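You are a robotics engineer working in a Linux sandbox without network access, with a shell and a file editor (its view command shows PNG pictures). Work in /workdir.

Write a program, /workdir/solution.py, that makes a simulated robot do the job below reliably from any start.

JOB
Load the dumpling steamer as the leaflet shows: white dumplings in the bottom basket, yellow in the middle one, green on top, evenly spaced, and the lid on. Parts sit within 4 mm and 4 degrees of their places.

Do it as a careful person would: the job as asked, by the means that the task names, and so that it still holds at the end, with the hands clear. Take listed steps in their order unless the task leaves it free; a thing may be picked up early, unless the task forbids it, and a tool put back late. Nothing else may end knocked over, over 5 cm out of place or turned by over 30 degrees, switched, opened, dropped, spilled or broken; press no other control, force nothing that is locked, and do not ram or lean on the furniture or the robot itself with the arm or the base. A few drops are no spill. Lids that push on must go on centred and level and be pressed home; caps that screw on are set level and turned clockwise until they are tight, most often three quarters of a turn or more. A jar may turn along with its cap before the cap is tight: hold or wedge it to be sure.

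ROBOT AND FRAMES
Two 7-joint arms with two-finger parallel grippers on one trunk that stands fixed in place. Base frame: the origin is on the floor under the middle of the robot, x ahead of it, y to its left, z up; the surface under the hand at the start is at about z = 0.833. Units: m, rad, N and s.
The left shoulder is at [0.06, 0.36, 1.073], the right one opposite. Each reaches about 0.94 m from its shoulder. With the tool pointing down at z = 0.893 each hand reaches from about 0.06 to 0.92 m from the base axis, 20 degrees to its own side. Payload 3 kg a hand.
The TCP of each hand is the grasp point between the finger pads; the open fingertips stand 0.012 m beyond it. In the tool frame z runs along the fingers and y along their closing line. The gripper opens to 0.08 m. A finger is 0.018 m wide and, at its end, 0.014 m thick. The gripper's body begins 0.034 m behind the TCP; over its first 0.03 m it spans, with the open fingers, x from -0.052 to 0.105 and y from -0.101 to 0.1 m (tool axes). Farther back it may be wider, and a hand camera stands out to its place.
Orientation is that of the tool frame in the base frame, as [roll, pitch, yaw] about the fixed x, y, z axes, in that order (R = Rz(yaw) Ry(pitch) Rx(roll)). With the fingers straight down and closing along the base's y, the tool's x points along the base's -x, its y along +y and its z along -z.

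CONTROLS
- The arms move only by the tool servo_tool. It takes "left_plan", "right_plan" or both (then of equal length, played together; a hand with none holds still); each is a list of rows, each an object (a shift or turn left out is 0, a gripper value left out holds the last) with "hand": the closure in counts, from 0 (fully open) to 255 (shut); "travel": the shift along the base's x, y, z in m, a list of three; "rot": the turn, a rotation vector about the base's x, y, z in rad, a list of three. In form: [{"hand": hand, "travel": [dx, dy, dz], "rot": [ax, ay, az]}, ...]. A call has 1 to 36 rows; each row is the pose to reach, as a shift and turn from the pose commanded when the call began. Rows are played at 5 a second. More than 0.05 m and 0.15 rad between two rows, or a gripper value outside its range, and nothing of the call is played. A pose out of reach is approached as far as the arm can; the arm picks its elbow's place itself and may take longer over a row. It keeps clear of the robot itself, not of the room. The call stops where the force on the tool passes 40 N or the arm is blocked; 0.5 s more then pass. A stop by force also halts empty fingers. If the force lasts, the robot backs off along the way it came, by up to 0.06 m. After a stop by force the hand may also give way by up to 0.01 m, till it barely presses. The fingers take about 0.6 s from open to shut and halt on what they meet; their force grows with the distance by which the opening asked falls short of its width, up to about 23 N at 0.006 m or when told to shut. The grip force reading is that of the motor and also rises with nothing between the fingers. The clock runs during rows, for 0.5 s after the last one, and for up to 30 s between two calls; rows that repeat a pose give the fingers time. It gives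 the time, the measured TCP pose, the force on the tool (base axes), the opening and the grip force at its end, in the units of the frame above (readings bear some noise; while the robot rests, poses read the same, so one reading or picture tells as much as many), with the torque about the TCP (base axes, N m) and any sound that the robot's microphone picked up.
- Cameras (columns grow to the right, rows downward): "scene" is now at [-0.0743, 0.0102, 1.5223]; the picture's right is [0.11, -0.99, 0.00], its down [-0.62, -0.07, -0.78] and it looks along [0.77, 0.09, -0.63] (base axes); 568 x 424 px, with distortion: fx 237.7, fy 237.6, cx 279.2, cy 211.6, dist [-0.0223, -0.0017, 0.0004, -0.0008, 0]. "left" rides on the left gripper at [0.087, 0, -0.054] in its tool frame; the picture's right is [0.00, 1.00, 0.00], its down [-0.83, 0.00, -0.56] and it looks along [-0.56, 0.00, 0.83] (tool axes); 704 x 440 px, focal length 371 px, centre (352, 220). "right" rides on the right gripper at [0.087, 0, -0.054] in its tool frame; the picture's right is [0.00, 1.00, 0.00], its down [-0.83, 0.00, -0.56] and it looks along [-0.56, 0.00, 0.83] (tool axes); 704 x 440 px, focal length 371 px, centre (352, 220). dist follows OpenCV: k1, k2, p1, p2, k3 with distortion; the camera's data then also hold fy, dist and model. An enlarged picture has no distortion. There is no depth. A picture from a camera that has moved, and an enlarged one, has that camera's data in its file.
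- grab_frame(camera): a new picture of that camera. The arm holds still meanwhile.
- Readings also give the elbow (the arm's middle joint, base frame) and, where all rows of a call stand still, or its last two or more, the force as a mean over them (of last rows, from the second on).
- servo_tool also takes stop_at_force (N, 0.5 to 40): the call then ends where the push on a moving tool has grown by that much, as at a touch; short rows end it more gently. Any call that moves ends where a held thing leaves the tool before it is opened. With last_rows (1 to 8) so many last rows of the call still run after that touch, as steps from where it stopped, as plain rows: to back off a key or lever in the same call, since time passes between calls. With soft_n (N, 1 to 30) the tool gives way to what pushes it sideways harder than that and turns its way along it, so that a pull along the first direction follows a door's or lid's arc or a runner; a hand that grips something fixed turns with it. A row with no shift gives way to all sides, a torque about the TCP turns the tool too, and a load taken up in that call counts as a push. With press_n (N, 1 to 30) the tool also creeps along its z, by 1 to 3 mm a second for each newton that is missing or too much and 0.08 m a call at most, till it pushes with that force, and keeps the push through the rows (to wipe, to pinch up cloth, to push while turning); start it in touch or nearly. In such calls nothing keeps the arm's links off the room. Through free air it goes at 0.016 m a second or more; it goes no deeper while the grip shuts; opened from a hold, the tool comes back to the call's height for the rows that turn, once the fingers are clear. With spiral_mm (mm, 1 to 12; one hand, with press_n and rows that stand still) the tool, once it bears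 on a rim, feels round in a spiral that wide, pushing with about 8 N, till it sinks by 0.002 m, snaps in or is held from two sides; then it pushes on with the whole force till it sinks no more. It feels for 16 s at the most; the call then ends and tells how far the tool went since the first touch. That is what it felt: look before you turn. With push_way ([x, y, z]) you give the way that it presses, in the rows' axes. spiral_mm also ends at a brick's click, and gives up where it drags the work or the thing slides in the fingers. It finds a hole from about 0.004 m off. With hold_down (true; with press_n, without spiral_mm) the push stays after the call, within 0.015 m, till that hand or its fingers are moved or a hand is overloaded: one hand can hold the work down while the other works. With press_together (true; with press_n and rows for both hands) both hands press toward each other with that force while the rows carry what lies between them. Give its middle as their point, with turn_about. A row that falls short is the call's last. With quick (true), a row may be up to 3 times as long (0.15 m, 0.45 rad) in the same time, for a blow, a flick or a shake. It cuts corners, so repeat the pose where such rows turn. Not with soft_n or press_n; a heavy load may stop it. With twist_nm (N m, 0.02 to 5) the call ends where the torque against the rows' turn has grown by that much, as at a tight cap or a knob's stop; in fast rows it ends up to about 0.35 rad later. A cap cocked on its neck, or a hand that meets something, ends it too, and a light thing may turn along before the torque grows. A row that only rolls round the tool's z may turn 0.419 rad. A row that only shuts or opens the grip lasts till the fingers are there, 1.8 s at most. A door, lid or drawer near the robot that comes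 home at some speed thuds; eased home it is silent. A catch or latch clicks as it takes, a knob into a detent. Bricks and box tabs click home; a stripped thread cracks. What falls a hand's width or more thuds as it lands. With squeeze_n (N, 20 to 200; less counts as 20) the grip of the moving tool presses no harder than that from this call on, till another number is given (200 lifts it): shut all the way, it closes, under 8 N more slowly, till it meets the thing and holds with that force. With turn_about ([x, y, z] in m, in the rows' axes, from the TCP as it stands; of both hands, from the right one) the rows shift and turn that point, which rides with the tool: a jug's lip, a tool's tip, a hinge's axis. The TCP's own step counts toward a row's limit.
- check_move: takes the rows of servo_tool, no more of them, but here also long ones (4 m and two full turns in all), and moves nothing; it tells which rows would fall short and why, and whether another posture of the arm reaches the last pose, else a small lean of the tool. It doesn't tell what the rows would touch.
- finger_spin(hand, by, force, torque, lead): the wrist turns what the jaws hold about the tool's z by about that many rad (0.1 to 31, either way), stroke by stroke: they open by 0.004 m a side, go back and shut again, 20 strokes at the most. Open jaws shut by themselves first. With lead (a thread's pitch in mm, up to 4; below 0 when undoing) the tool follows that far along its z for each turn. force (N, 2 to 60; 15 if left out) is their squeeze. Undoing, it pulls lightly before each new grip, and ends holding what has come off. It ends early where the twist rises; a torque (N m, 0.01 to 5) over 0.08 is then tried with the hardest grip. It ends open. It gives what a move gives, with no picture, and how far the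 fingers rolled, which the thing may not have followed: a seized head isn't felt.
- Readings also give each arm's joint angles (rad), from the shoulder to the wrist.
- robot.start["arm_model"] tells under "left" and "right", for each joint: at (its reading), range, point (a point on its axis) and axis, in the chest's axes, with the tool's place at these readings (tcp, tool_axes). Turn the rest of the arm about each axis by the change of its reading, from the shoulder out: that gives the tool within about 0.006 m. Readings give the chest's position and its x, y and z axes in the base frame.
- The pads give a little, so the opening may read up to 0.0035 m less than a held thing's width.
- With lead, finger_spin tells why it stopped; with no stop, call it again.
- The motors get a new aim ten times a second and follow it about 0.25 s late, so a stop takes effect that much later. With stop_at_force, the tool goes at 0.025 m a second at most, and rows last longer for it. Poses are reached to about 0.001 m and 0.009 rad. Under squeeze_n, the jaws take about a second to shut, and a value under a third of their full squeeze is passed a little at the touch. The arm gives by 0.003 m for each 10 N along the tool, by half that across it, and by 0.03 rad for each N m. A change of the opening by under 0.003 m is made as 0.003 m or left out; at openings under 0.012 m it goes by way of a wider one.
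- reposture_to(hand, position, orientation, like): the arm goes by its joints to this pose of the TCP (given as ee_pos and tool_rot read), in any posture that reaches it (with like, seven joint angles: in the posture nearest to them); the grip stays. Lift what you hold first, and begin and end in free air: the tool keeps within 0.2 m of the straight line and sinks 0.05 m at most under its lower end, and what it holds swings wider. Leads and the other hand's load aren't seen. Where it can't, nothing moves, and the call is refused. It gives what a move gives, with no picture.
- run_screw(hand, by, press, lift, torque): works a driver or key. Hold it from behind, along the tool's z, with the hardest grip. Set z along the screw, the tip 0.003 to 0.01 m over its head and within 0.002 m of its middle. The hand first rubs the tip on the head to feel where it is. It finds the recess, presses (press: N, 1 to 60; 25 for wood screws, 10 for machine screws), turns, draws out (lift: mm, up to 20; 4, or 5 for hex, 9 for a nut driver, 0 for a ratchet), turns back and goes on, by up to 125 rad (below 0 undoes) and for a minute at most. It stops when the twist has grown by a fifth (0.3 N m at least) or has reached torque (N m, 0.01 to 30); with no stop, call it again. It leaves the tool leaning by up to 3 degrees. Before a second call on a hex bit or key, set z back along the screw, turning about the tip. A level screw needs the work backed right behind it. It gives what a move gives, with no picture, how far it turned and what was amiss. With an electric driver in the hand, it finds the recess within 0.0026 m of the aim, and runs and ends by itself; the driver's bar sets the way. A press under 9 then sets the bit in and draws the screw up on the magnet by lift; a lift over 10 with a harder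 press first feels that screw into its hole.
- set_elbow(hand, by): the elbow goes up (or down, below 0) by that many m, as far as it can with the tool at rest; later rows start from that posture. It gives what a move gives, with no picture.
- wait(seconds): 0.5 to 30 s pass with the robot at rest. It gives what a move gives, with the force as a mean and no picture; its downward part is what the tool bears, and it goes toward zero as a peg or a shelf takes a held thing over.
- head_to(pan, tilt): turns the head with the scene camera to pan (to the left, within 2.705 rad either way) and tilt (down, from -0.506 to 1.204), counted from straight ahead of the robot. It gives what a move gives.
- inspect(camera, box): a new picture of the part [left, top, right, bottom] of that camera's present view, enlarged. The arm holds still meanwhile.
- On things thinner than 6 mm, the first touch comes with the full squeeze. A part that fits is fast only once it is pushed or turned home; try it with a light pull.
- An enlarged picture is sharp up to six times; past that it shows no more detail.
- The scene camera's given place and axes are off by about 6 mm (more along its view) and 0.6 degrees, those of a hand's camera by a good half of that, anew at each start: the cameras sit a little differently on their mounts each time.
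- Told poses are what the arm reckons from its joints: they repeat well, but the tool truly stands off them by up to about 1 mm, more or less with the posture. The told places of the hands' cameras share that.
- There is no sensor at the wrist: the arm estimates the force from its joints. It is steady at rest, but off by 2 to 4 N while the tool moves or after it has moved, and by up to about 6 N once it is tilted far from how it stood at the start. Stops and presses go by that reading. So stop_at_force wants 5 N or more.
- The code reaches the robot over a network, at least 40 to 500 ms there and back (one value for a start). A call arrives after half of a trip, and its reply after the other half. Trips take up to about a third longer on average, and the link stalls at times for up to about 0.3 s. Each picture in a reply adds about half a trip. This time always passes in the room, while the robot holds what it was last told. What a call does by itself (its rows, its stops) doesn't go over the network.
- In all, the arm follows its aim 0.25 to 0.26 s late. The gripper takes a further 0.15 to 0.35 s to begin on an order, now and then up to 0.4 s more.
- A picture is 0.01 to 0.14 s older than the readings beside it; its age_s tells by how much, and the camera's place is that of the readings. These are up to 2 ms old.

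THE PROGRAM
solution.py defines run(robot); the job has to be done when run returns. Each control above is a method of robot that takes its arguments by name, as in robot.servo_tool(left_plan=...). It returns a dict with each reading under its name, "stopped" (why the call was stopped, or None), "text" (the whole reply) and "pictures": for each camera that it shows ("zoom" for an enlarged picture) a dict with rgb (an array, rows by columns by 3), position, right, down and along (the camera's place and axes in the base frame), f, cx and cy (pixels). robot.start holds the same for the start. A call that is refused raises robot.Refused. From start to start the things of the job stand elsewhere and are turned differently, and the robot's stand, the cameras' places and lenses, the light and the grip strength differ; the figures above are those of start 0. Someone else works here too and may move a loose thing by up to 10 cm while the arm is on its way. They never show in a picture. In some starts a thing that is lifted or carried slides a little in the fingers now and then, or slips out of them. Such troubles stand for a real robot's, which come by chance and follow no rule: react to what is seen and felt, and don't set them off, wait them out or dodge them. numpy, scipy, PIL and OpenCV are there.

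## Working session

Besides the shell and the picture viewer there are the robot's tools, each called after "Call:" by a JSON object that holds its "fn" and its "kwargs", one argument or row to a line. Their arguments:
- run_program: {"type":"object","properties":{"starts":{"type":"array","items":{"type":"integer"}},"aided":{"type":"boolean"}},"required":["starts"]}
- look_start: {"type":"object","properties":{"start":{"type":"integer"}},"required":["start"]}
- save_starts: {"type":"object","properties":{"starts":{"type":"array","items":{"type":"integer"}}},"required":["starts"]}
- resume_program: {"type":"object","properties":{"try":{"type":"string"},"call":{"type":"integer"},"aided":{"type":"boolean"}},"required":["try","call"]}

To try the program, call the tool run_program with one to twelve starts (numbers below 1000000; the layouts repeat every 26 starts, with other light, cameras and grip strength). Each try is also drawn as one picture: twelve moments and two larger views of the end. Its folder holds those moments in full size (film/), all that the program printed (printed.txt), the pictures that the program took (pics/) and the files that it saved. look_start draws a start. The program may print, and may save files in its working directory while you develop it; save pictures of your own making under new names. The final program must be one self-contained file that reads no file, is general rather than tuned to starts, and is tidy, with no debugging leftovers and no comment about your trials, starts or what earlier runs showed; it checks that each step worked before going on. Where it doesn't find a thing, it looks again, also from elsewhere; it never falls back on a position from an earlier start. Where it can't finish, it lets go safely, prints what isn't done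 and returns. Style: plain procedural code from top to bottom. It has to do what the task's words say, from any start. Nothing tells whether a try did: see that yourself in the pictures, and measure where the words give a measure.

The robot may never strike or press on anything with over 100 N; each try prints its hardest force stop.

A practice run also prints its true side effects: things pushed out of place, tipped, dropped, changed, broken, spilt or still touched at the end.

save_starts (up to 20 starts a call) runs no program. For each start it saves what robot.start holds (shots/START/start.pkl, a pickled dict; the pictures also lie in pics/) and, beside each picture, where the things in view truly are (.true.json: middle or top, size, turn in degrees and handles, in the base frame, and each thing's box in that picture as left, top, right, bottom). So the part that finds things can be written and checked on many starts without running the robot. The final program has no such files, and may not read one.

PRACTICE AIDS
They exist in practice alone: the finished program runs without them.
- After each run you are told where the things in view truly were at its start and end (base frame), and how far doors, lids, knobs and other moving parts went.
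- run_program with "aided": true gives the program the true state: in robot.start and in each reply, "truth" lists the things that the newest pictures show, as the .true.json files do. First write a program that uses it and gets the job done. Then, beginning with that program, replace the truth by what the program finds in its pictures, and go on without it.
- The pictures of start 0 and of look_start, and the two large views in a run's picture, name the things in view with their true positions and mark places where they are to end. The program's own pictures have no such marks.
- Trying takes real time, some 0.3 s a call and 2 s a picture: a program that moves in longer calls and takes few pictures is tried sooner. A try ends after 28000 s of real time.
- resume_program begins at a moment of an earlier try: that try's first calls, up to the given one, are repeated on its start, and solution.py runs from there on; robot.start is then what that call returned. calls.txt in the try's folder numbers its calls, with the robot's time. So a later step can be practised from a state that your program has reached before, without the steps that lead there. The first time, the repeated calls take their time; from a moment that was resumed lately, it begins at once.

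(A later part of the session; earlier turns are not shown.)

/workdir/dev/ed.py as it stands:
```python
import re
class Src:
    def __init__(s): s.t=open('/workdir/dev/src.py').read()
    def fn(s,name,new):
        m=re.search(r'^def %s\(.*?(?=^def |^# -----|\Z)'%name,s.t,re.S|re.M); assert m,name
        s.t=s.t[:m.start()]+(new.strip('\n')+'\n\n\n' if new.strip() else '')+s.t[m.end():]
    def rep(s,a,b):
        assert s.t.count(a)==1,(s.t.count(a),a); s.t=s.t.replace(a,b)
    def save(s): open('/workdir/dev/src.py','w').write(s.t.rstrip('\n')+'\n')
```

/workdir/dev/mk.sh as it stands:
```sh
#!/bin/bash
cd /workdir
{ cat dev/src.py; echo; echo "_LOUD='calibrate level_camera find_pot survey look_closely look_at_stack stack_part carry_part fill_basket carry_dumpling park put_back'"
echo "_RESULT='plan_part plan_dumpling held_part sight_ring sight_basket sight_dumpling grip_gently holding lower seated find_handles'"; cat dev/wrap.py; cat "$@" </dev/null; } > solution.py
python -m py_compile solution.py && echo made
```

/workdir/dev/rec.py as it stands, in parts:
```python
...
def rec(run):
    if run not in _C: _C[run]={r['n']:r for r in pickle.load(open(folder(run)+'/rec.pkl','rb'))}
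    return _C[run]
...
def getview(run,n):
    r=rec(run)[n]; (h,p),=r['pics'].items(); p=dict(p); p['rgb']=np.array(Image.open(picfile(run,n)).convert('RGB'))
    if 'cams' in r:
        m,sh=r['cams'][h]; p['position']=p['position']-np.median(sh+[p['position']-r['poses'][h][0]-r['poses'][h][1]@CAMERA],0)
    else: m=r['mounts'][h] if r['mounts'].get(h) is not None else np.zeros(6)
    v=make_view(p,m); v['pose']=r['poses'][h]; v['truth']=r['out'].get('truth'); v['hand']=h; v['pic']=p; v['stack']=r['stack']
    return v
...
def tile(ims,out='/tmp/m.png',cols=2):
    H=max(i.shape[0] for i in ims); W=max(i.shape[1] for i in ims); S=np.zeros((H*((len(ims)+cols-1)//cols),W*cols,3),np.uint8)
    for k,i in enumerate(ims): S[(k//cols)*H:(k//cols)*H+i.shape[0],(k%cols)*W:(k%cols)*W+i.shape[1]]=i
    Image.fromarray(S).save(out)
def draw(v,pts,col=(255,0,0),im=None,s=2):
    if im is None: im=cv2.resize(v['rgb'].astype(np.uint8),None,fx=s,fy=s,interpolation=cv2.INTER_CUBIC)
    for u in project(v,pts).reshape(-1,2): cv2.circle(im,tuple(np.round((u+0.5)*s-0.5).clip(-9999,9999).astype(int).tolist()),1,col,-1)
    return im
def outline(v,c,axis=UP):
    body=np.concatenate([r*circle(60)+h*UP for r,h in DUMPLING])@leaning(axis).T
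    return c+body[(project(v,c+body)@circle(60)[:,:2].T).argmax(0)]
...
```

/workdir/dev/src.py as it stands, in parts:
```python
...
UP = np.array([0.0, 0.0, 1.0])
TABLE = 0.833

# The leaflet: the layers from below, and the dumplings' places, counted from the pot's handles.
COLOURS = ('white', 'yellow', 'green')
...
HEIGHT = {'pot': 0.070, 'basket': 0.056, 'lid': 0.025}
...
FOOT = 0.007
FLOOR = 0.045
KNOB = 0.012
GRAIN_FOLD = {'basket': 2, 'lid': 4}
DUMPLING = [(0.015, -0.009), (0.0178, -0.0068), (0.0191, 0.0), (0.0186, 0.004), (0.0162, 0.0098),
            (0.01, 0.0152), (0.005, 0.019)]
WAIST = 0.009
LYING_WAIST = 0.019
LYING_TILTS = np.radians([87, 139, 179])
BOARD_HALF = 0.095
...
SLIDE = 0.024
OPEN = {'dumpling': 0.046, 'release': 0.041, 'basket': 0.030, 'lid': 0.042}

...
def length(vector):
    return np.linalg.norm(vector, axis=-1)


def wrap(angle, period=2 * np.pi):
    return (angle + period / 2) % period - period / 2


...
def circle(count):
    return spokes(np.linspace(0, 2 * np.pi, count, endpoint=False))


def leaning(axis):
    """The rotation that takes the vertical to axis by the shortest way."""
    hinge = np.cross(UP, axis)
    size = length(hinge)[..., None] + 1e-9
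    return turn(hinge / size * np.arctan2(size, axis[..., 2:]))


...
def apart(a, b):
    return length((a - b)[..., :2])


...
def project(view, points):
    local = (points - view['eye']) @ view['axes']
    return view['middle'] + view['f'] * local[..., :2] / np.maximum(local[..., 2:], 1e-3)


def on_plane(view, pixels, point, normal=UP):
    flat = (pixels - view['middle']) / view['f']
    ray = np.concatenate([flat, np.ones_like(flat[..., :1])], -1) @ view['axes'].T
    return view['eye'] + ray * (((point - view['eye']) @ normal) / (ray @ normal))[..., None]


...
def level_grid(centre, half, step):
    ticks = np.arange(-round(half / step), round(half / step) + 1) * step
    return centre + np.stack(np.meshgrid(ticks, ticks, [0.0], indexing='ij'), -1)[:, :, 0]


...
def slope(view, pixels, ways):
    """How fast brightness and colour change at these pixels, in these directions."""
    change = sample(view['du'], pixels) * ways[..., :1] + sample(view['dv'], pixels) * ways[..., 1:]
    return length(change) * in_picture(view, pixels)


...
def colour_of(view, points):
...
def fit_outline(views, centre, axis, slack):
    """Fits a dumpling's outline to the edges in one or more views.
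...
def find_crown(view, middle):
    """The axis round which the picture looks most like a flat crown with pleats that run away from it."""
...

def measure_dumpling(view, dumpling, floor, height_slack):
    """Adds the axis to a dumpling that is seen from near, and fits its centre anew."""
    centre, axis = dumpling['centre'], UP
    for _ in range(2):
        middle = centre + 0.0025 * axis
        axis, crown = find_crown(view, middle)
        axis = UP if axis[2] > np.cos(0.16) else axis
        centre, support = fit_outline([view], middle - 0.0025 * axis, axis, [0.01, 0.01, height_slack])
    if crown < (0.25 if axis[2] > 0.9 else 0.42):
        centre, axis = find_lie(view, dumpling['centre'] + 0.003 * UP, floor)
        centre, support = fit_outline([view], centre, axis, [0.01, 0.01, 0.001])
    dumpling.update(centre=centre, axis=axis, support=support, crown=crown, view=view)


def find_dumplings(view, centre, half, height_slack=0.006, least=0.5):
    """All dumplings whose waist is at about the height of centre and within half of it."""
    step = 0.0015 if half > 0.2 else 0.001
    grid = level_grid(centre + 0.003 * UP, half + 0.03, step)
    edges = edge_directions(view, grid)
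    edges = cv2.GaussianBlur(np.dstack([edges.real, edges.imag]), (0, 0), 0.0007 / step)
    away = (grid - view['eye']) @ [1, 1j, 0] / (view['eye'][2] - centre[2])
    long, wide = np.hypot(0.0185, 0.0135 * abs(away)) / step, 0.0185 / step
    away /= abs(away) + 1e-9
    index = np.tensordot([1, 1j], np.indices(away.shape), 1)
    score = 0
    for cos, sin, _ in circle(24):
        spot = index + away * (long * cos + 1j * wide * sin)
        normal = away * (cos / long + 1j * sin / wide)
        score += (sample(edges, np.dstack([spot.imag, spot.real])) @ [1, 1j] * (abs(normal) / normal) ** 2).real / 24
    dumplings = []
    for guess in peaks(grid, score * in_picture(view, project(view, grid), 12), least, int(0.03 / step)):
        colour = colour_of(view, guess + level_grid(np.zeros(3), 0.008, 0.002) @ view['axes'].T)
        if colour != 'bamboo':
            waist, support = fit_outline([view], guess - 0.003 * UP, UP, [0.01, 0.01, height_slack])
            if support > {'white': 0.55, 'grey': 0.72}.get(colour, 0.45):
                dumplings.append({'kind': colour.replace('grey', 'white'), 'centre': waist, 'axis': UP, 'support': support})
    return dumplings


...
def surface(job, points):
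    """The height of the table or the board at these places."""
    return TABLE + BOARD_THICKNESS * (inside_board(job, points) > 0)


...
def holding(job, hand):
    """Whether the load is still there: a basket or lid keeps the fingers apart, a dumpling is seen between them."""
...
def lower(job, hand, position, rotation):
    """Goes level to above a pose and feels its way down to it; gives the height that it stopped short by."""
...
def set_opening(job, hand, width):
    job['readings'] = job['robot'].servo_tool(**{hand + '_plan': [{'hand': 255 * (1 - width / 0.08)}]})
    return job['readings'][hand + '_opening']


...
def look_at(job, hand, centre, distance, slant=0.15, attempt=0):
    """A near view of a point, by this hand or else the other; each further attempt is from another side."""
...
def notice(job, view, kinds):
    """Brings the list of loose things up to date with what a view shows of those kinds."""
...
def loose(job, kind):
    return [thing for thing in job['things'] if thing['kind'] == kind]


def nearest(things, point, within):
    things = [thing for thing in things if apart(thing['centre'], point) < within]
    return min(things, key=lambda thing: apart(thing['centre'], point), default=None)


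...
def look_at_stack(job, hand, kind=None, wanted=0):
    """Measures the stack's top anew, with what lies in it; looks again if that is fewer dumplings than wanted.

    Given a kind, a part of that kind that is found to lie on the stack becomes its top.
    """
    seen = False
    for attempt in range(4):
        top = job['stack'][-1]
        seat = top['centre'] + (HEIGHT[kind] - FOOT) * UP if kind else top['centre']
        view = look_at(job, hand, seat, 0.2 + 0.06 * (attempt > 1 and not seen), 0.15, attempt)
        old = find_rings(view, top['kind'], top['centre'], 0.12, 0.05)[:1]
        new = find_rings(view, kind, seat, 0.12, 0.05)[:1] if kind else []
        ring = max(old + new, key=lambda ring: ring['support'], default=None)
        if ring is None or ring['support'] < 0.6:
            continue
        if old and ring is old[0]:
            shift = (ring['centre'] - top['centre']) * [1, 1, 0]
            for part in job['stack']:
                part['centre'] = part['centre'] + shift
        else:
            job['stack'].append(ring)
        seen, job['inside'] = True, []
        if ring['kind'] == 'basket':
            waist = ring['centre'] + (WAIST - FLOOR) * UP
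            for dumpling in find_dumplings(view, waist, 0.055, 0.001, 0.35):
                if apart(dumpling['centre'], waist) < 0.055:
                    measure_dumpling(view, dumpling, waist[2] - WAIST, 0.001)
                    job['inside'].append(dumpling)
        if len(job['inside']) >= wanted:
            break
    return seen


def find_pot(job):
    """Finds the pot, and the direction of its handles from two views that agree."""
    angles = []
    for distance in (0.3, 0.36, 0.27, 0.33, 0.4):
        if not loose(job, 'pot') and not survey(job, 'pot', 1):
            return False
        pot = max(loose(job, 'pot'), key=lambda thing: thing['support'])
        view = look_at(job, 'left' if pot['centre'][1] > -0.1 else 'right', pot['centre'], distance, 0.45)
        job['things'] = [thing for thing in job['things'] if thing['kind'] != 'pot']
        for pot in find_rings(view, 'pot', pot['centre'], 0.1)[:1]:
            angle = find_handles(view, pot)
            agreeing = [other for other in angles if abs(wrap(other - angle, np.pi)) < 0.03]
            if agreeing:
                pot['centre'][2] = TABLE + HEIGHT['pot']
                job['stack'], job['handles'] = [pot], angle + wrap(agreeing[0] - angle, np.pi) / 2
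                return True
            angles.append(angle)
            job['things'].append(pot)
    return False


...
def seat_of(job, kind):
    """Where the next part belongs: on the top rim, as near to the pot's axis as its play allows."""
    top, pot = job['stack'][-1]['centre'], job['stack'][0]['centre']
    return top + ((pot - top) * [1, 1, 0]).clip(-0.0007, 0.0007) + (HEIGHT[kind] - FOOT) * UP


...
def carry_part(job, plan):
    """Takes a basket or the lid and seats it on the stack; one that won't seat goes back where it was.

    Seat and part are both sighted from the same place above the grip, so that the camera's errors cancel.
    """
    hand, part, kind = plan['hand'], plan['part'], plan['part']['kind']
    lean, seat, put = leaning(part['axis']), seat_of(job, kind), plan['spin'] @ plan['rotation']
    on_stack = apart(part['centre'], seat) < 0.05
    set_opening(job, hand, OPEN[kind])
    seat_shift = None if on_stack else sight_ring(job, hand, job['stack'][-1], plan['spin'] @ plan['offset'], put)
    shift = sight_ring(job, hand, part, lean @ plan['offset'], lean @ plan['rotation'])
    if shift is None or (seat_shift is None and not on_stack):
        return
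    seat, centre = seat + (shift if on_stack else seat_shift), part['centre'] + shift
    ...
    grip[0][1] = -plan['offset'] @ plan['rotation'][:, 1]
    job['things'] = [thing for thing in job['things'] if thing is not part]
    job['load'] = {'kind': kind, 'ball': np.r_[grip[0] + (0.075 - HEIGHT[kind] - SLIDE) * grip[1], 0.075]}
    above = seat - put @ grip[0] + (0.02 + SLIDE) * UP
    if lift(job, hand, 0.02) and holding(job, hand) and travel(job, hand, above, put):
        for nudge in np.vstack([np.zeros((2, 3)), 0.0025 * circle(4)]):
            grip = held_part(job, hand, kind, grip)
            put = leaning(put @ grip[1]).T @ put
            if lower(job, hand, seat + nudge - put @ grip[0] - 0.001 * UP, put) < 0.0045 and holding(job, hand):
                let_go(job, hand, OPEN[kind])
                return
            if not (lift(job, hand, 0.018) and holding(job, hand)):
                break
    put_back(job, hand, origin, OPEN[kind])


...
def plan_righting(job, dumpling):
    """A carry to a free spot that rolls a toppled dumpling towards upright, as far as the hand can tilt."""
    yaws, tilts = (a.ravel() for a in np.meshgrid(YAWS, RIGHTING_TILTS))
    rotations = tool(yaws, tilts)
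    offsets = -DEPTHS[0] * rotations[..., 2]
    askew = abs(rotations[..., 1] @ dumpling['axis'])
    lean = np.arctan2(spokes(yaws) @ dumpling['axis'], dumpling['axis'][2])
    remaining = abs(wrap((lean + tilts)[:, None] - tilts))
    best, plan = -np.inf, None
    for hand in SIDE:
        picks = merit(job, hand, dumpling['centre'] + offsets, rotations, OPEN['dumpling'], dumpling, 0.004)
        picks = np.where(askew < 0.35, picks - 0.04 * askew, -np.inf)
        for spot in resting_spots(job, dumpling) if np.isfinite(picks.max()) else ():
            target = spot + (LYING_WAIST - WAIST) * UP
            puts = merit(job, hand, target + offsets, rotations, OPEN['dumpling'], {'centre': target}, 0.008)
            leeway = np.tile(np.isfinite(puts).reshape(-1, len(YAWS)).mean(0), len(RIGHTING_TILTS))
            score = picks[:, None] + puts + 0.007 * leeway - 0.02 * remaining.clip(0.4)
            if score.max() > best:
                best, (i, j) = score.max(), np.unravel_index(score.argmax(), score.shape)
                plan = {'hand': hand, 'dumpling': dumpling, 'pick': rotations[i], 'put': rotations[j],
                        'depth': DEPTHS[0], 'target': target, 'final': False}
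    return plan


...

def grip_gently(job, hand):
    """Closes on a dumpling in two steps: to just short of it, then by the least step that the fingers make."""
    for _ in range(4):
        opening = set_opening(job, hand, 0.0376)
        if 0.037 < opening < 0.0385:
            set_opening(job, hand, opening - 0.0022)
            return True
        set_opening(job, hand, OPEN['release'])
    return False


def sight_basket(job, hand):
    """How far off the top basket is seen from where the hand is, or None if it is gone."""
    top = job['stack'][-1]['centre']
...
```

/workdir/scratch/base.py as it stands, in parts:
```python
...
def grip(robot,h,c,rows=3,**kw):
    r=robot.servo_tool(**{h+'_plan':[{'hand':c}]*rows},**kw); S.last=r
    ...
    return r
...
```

```bash
cd /workdir && export OMP_NUM_THREADS=1 OPENBLAS_NUM_THREADS=1 && cat > dev/t54.py <<'E'
import sys,glob,os,time; sys.path.insert(0,'/workdir/dev')
from rec import *
def find_lie2(views, middle, floor, eps=0.016, full=False):
    axes = np.vstack([UP, -UP] + [np.sin(tilt) * circle(48) + np.cos(tilt) * UP for tilt in np.radians([87,140])])
    normals, shifts = circle(48)[:, :2], level_grid(np.zeros(3), 0.0077, 0.0007)
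    shape = np.concatenate([radius * circle(48) + height * UP for radius, height in DUMPLING])
    fits = []
    for axis in axes:
        centre = on_plane(views[0], project(views[0], middle - 0.003 * axis), (floor + (WAIST if axis[2] > 0.9 else LYING_WAIST)) * UP)
        body, score = centre + shape @ (leaning(axis) if axis[2]>-0.99 else np.diag([1,-1,-1])).T, 0
        for view in views:
            pixels = project(view, body[(project(view, body) @ normals.T).argmax(0)] + shifts.reshape(-1, 1, 3))
            across, along = (slope(view, pixels, way) ** 2 for way in (normals, np.roll(normals, 12, 0)))
            s=np.mean((across - along) / (across + along + eps ** 2), 1).reshape(shifts.shape[:2])
            score += (maximum_filter(s, 3)*0.9+0.1*s) / len(views)
        fits.append((score.max(), centre + shifts.reshape(-1, 3)[score.argmax()], axis))
    if full: return fits
    return max(fits, key=lambda fit: fit[0])
def cases():
    for run in '019_0 019_12 019_13 019_3 019_5 019_7 022_0 022_5 025_39 025_26'.split():
        R=rec(run); seen={}
        for n,r in R.items():
            if r['pics']:
                p=list(r['pics'].values())[0]
                for t in r['out'].get('truth') or []:
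                    c=np.array(t['centre']); d=c-p['position']
                    if 'dumpling' in t['name'] and 'board' not in t['name'] and c[2]<0.87 and length(d)<0.24 and d@p['along']/length(d)>0.9 and 'holding' not in r['stack'] and (t['tilt']>30 or (run[:3]=='025' and t['name'][0]=='w' and 'look_closely' in r['stack'] or 'sight_dumpling' in r['stack'] and length(d)<0.13)):
                        seen.setdefault((t['name'][:5],tuple(c),t['tilt']),[]).append((n,d/length(d)))
        for k,v in seen.items():
            if len(v)>1: yield run,k,v
if __name__=='__main__':
  ims=[]
  for run,(name,c,tilt),v in cases():
    c=np.array(c)
    n0,d0=min(v,key=lambda x:x[1][2]); n1,d1=max(v,key=lambda x:length(x[1]-d0))
    views=[getview(run,n0),getview(run,n1)]
    floor=TABLE+0.008*(c[2]>(0.8525 if tilt<30 else 0.8535))
    mid=fit_outline(views[:1],c,UP,[0.01,0.01,0.006])[0]+0.003*UP
    t0=time.time(); fits=find_lie2(views,mid,floor,full=True); s,cen,ax=max(fits,key=lambda f:f[0])
    cls=[max(f[0] for f in fits if abs(f[2][2]-z)<0.02) for z in (1,0.05,-0.766,-1)]
    print(run,name,tilt,c[2],n0,n1,'slants %.2f %.2f sep %.2f'%(np.arccos(-d0[2]),np.arccos(-d1[2]),length(d1-d0)),'→ %.0f'%np.degrees(np.arccos(ax[2])),np.round(cls,2),'err',np.round(1e3*(cen+0.005*ax-c),1),'%.1fs'%(time.time()-t0))
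    if tilt>30:
      for w in views:
        u=project(w,c)*2; im=draw(w,outline(w,cen,ax if ax[2]>-0.99 else np.array([0.01,0,-1]))); im=draw(w,(cen+0.019*ax)[None],(0,0,255),im)
        ims.append(cv2.resize(cv2.getRectSubPix(im,(260,260),(float(u[0]),float(u[1]))),(170,170),interpolation=cv2.INTER_AREA))
  tile(ims,cols=8)
E
python dev/t54.py
```

```text
019_0 white 138 0.847 81 63 slants 0.07 0.27 sep 0.23 → 140 [0.69 0.77 0.85 0.8 ] err [ 0.3 -1.4  1.2] 0.7s
019_0 green 138 0.847 78 66 slants 0.17 0.29 sep 0.44 → 87 [0.57 0.68 0.68 0.52] err [ 0.1 -0.7  5.3] 0.7s
019_0 yello 138 0.847 66 69 slants 0.17 0.27 sep 0.10 → 140 [0.76 0.82 0.88 0.71] err [-0.8 -0.7  1.2] 0.7s
019_0 green 138 0.847 72 75 slants 0.17 0.26 sep 0.09 → 140 [0.72 0.74 0.82 0.74] err [-0.9 -0.1  1.2] 0.7s
019_12 white 87 0.852 60 64 slants 0.17 0.27 sep 0.10 → 140 [0.63 0.79 0.79 0.58] err [ 1.3 -1.2 -3.8] 0.7s
019_12 green 138 0.847 67 70 slants 0.18 0.27 sep 0.10 → 140 [0.76 0.75 0.8  0.74] err [-0.7  2.   1.2] 0.7s
019_12 green 180 0.847 73 76 slants 0.18 0.27 sep 0.09 → 140 [0.95 0.82 0.96 0.95] err [ 1.9 -2.7  1.2] 0.7s
019_13 white 144 0.847 60 80 slants 0.17 0.47 sep 0.33 → 140 [0.64 0.73 0.84 0.63] err [-1.   0.9  1.2] 0.7s
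019_13 yello 138 0.847 77 60 slants 0.17 0.24 sep 0.28 → 140 [0.83 0.81 0.9  0.8 ] err [-1.1  0.3  1.2] 0.8s
019_13 white 138 0.855 66 69 slants 0.17 0.27 sep 0.09 → 140 [0.71 0.8  0.87 0.68] err [-1.   1.2  1.2] 0.8s
019_13 yello 138 0.847 71 74 slants 0.17 0.27 sep 0.11 → 140 [0.91 0.84 0.93 0.89] err [-1.5  1.   1.2] 0.8s
019_3 green 138 0.847 62 65 slants 0.16 0.27 sep 0.11 → 140 [0.83 0.83 0.88 0.79] err [-1.2  0.4  1.2] 0.8s
019_5 yello 138 0.847 60 63 slants 0.16 0.27 sep 0.11 → 140 [0.88 0.84 0.93 0.91] err [-2.1  1.9  1.2] 0.8s
019_7 white 137 0.847 60 63 slants 0.17 0.27 sep 0.11 → 87 [0.66 0.79 0.79 0.59] err [-0.9  2.4  5.3] 0.8s
022_0 white 144 0.847 246 250 slants 0.16 0.91 sep 1.00 → 140 [0.51 0.61 0.83 0.78] err [-0.   0.1  1.2] 0.8s
022_5 white 144 0.847 107 103 slants 0.32 0.47 sep 0.75 → 140 [0.52 0.61 0.71 0.6 ] err [ 0.2 -0.   1.2] 0.8s
022_5 white 137 0.847 207 125 slants 0.01 1.10 sep 1.04 → 140 [0.42 0.54 0.71 0.51] err [-0.4  0.4  1.2] 0.7s
022_5 white 87 0.859 367 406 slants 0.08 1.13 sep 1.02 → 87 [0.43 0.8  0.61 0.49] err [-1.  -0.4  1.3] 0.8s
022_5 yello 0 0.855 406 295 slants 0.79 0.83 sep 0.84 → 0 [0.56 0.26 0.31 0.26] err [-0.3  0.2  0. ] 0.9s
025_39 white 0 0.855 122 126 slants 0.24 1.13 sep 0.86 → 0 [0.82 0.53 0.6  0.54] err [-0.1 -0.7  0. ] 0.7s
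025_39 white 87 0.851 212 203 slants 0.04 0.48 sep 0.43 → 87 [0.5  0.75 0.58 0.52] err [-0.4  1.1  1.3] 0.7s
025_26 white 0 0.855 123 129 slants 0.24 1.11 sep 0.93 → 0 [0.88 0.54 0.6  0.56] err [ 0.1 -0.4  0. ] 0.7s
```

View /tmp/m.png

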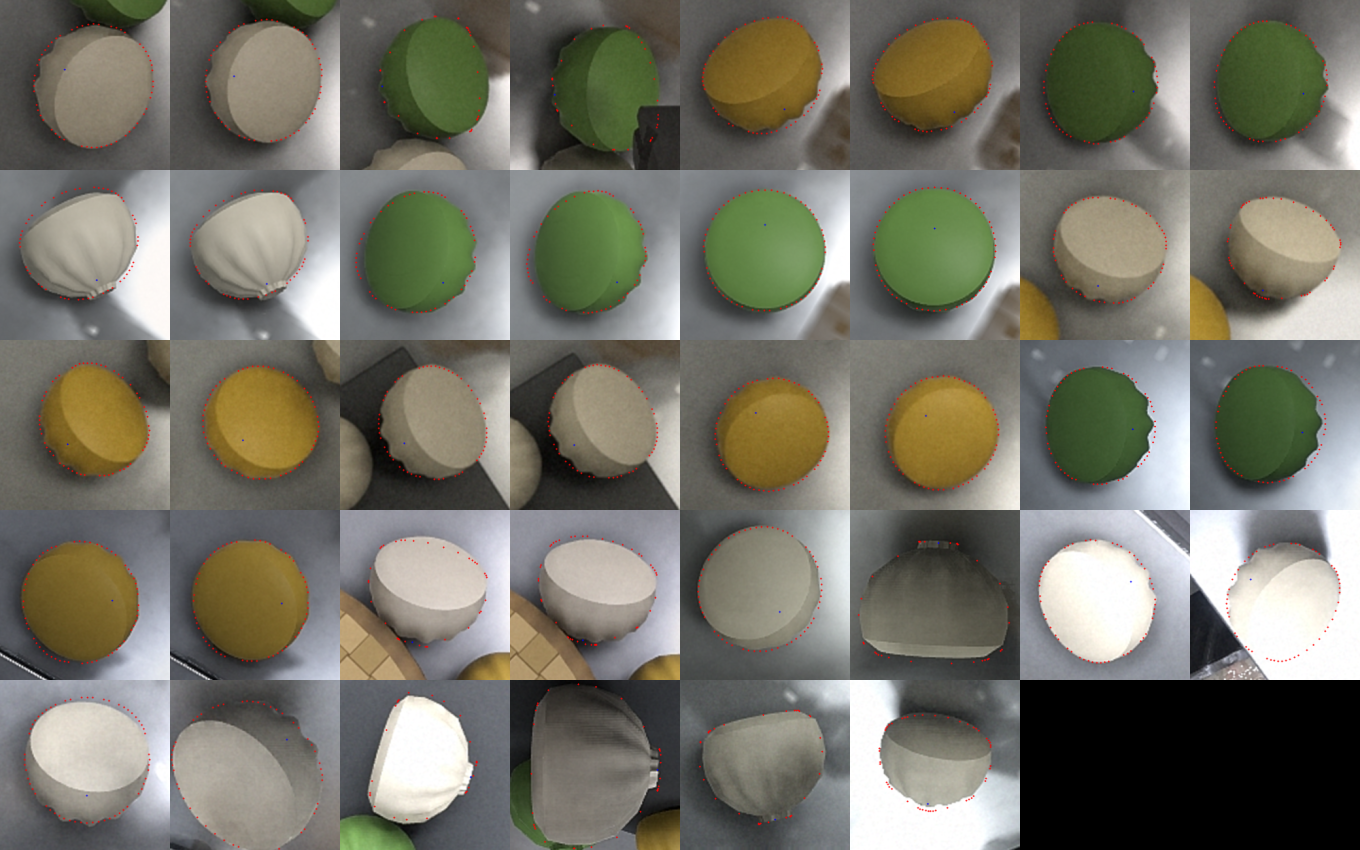

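```bash
cd /workdir && cp dev/src.py dev/src_v5.py && cat > /tmp/e.py <<'E'
import sys; sys.path.insert(0,'/workdir/dev')
from ed import Src
s=Src()
s.rep("LYING_WAIST = 0.019\nLYING_TILTS = np.radians([87, 139, 179])","LYING_WAIST = 0.018\nLYING_TILTS = np.radians([87, 140, 179])")
s.rep("KNOB = 0.012\n","KNOB = 0.012\nHOVER = 0.002\n")
s.fn('fit_outline','''
def dumpling_body(axis):
    return np.concatenate([radius * circle(60) + height * UP for radius, height in DUMPLING]) @ leaning(axis).T


def outline_of(view, points):
    """The outermost of some points in each of 60 directions of the picture."""
    return points[(project(view, points) @ NORMALS.T).argmax(0)]


def agreement(view, outlines):
    """How plainly the picture's edges run along each of some outlines: about 0 by chance, 1 at best."""
    pixels = project(view, outlines)
    across, along = (slope(view, pixels, way) ** 2 for way in (NORMALS, np.roll(NORMALS, 15, 0)))
    return np.mean((across - along) / (across + along + 0.016 ** 2), 1)


def fit_outline(views, centre, axis, slack):
    """Fits a dumpling's outline to the edges in one or more views; gives its centre and the first view's agreement."""
    start, body = centre, dumpling_body(axis)
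    for width in (0.004, 0.002, 0.0012):
        seen = []
        for view in views:
            scale = view['f'] / ((centre - view['eye']) @ view['axes'][:, 2])
            outline = outline_of(view, centre + body) - centre
            shifts = np.linspace(-1, 1, 41) * max(width * scale, 2)
            pixels = project(view, centre + outline)[:, None] + NORMALS[:, None] * shifts[:, None]
            power = slope(view, pixels, NORMALS[:, None])
            best = power.argmax(1)
            good = (best > 0) & (best < len(shifts) - 1) & (power.max(1) > 0.012)
            seen.append((view, outline[good], pixels[good, best[good]], NORMALS[good] / scale))

        def misses(trial):
            gaps = np.concatenate([((project(view, trial + outline) - pixels) * normal).sum(1)
                                   for view, outline, pixels, normal in seen]) / 0.0006
            return np.r_[gaps / np.sqrt(1 + gaps ** 2), (trial - start) / slack]
        centre = least_squares(misses, centre, x_scale=0.001, max_nfev=30).x
    return centre, agreement(views[0], outline_of(views[0], centre + body)[None])[0]
''')
s.rep("TABLE = 0.833\n","TABLE = 0.833\nNORMALS = np.array([(np.cos(angle), np.sin(angle)) for angle in np.radians(np.arange(0, 360, 6))])\n")
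s.fn('find_lie','''
def find_lie(views, near, floor):
    """Whether a dumpling stands or has toppled, by its outline in views from several sides: agreement, centre, axis."""
    shifts, fits = level_grid(np.zeros(3), 0.0091, 0.0007), []
    for axis in [UP] + [np.sin(tilt) * way + np.cos(tilt) * UP for tilt in LYING_TILTS for way in circle(48)]:
        centre = on_plane(views[0], project(views[0], near), (floor + (WAIST if axis is UP else LYING_WAIST)) * UP)
        body, score = centre + dumpling_body(axis), 0
        for view in views:
            fit = agreement(view, outline_of(view, body) + shifts.reshape(-1, 1, 3)).reshape(shifts.shape[:2])
            score += (0.9 * maximum_filter(fit, 3) + 0.1 * fit) / len(views)
        fits.append((score.max(), centre + shifts.reshape(-1, 3)[score.argmax()], axis))
    return max(fits, key=lambda fit: fit[0])


def dumpling_colour(view, centre):
    return colour_of(view, centre + level_grid(np.zeros(3), 0.008, 0.002) @ view['axes'].T)
''')
s.fn('measure_dumpling','')
s.rep("colour = colour_of(view, guess + level_grid(np.zeros(3), 0.008, 0.002) @ view['axes'].T)","colour = dumpling_colour(view, guess)")
s.fn('look_closely','''
def measure_dumpling(job, hand, view, dumpling, floor, height_slack):
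    """Adds the axis to a dumpling that is seen from near: by its crown, or else by two more views from aside."""
    centre, axis = dumpling['centre'], UP
    for _ in range(2):
        middle = centre + 0.0025 * axis
        axis, crown = find_crown(view, middle)
        axis = UP if axis[2] > np.cos(0.16) else axis
        centre, support = fit_outline([view], middle - 0.0025 * axis, axis, [0.01, 0.01, height_slack])
    if crown < (0.3 if axis[2] > 0.9 else 0.42):
        views = [view] + [look_at(job, hand, dumpling['centre'], 0.19, 0.6, attempt) for attempt in (0, 1)]
        support, centre, axis = find_lie(views, dumpling['centre'], floor)
    dumpling.update(centre=centre, axis=axis, support=support, view=view)


def look_closely(job, hand, thing, failures):
    """Looks at a loose thing from near, after a failure from elsewhere; gives it as it is now, or None if it is gone."""
    dumpling = thing['kind'] in COLOURS
    for attempt in (failures, failures + 1):
        view = look_at(job, hand, thing['centre'], 0.16 if dumpling else 0.22, 0.15 + 0.25 * (attempt % 2), attempt)
        notice(job, view, COLOURS + (() if dumpling else (thing['kind'],)))
        found = nearest(loose(job, thing['kind']), thing['centre'], 0.03)
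        if found is None and dumpling and dumpling_colour(view, thing['centre']) == thing['kind']:
            found = dict(thing)
            job['things'].append(found)
        if found is not None and found is not thing and length(found['centre'] - view['eye']) < 0.3:
            if dumpling:
                measure_dumpling(job, hand, view, found, surface(job, found['centre']), 0.006)
            if found['support'] > (0.5 if dumpling else 0.6):
                return found
    job['things'] = [other for other in job['things'] if apart(other['centre'], thing['centre']) > 0.03]
    job['mistakes'].append(thing['centre'])
    return None
''')
s.rep("measure_dumpling(view, dumpling, waist[2] - WAIST, 0.001)","measure_dumpling(job, hand, view, dumpling, waist[2] - WAIST, 0.001)")
s.rep("target = spot + (LYING_WAIST - WAIST) * UP","target = spot + (LYING_WAIST - WAIST + 0.001) * UP")
s.rep("    for distance in (0.3, 0.36, 0.27, 0.33, 0.4):\n","    for attempt in range(5):\n")
s.rep("pot['centre'], distance, 0.45)","pot['centre'], 0.22, 0.15, attempt)")
s.rep("""            if lower(job, hand, seat + nudge - put @ grip[0] - 0.001 * UP, put) < 0.0045 and holding(job, hand):""",
"""            if lower(job, hand, seat + nudge - put @ grip[0] + HOVER * UP, put) < 0.0025 and holding(job, hand):""")
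s.rep("""    Seat and part are both sighted from the same place above the grip, so that the camera's errors cancel.
""","""    Seat and part are both sighted from the same place above the grip, so that the camera's errors cancel.
    The fingers open once the foot is in the rim below and before it bears, as a push would shake the stack.
""")
s.fn('grip_gently','''
def grip_gently(job, hand):
    """Closes on a dumpling in two steps: to just short of it, then by the least step that the fingers make."""
    width = OPEN['touch']
    for _ in range(3):
        opening = set_opening(job, hand, width)
        if abs(opening - OPEN['touch']) < 0.001:
            set_opening(job, hand, opening - 0.0022)
            return True
        width += np.clip(OPEN['touch'] - opening, -0.0005, 0.0005)
        set_opening(job, hand, OPEN['release'])
    return False
''')
s.rep("OPEN = {'dumpling': 0.046, 'release': 0.041,","OPEN = {'dumpling': 0.046, 'release': 0.041, 'touch': 0.0376,")
s.rep("job['stack'], job['handles'] = [pot], angle + wrap(agreeing[0] - angle, np.pi) / 2","pot['grain'] = job['handles'] = angle + wrap(agreeing[0] - angle, np.pi) / 2\n                job['stack'] = [pot]")
s.fn('seated','''
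def seated(job, corrections):
    """Whether the top part sits level and right down on the one below, centred and in line with it and with the pot."""
    pot, below, top = job['stack'][0], job['stack'][-2], job['stack'][-1]
    seat, period = seat_of({'stack': job['stack'][:-1]}, top['kind']), 2 * np.pi / GRAIN_FOLD[top['kind']]
    play, twist = 0.0018 + 0.0005 * corrections, 0.03 + 0.01 * corrections
    return (abs(top['centre'][2] - seat[2]) < 0.003 and top['axis'][2] > np.cos(0.035)
            and apart(top['centre'], seat) < play and apart(top['centre'], pot['centre']) < play + 0.0007
            and abs(wrap(top['grain'] - pot['grain'], period)) < twist
            and abs(wrap(top['grain'] - below['grain'], period)) < twist + 0.015)
''')
s.rep("""        top = job['stack'][-1]
        if len(job['stack']) == count and seated(job, 0.0018 + 0.0005 * corrections):
            if abs(wrap(top['grain'] - job['handles'], 2 * np.pi / GRAIN_FOLD[kind])) < 0.04 + 0.01 * corrections:
                top['centre'][2] = job['stack'][-2]['centre'][2] + HEIGHT[kind] - FOOT
                return True
""","""        if len(job['stack']) == count and seated(job, corrections):
            job['stack'][-1]['centre'][2] = job['stack'][-2]['centre'][2] + HEIGHT[kind] - FOOT
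            return True
""")
s.save()
E
python /tmp/e.py && sed -i "s/seated find_handles/seated find_handles find_lie/" dev/mk.sh && export OMP_NUM_THREADS=1 && python - <<'E'
import sys,time; sys.path.insert(0,'/workdir/dev')
from rec import *
for run,ns,c,fl in (('025_39',(157,160,203),[0.6232,-0.1388,0.8478],0.833),('025_39',(122,126),[0.7507,-0.3401,0.8511],0.841),('025_39',(157,160,203),[0.6832,-0.0888,0.8478],0.833)):
    t=time.time(); print(find_lie([getview(run,n) for n in ns],np.array(c),fl),time.time()-t)
E
dev/mk.sh
```

```text
(np.float64(0.7364868219016565), array([ 0.62  , -0.1349,  0.851 ]), array([-0.7923,  0.6079,  0.0523])) 3.1475367546081543
(np.float64(0.8222253132529329), array([ 0.751 , -0.3401,  0.85  ]), array([0., 0., 1.])) 2.0239269733428955
(np.float64(0.13033258038833234), array([ 0.6775, -0.088 ,  0.851 ]), array([-0.9646,  0.2585,  0.0523])) 3.133666753768921
made
```

```bash
cd /workdir && cat > /tmp/e.py <<'E'
import sys; sys.path.insert(0,'/workdir/dev')
from ed import Src
s=Src()
s.rep("""waist[2] - WAIST, 0.001)
                    job['inside'].append(dumpling)
""","""waist[2] - WAIST, 0.001)
                    job['inside'] += [dumpling] * int(dumpling['support'] > 0.35)
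""")
s.save()
E
python /tmp/e.py && dev/mk.sh
```

```text
made
```

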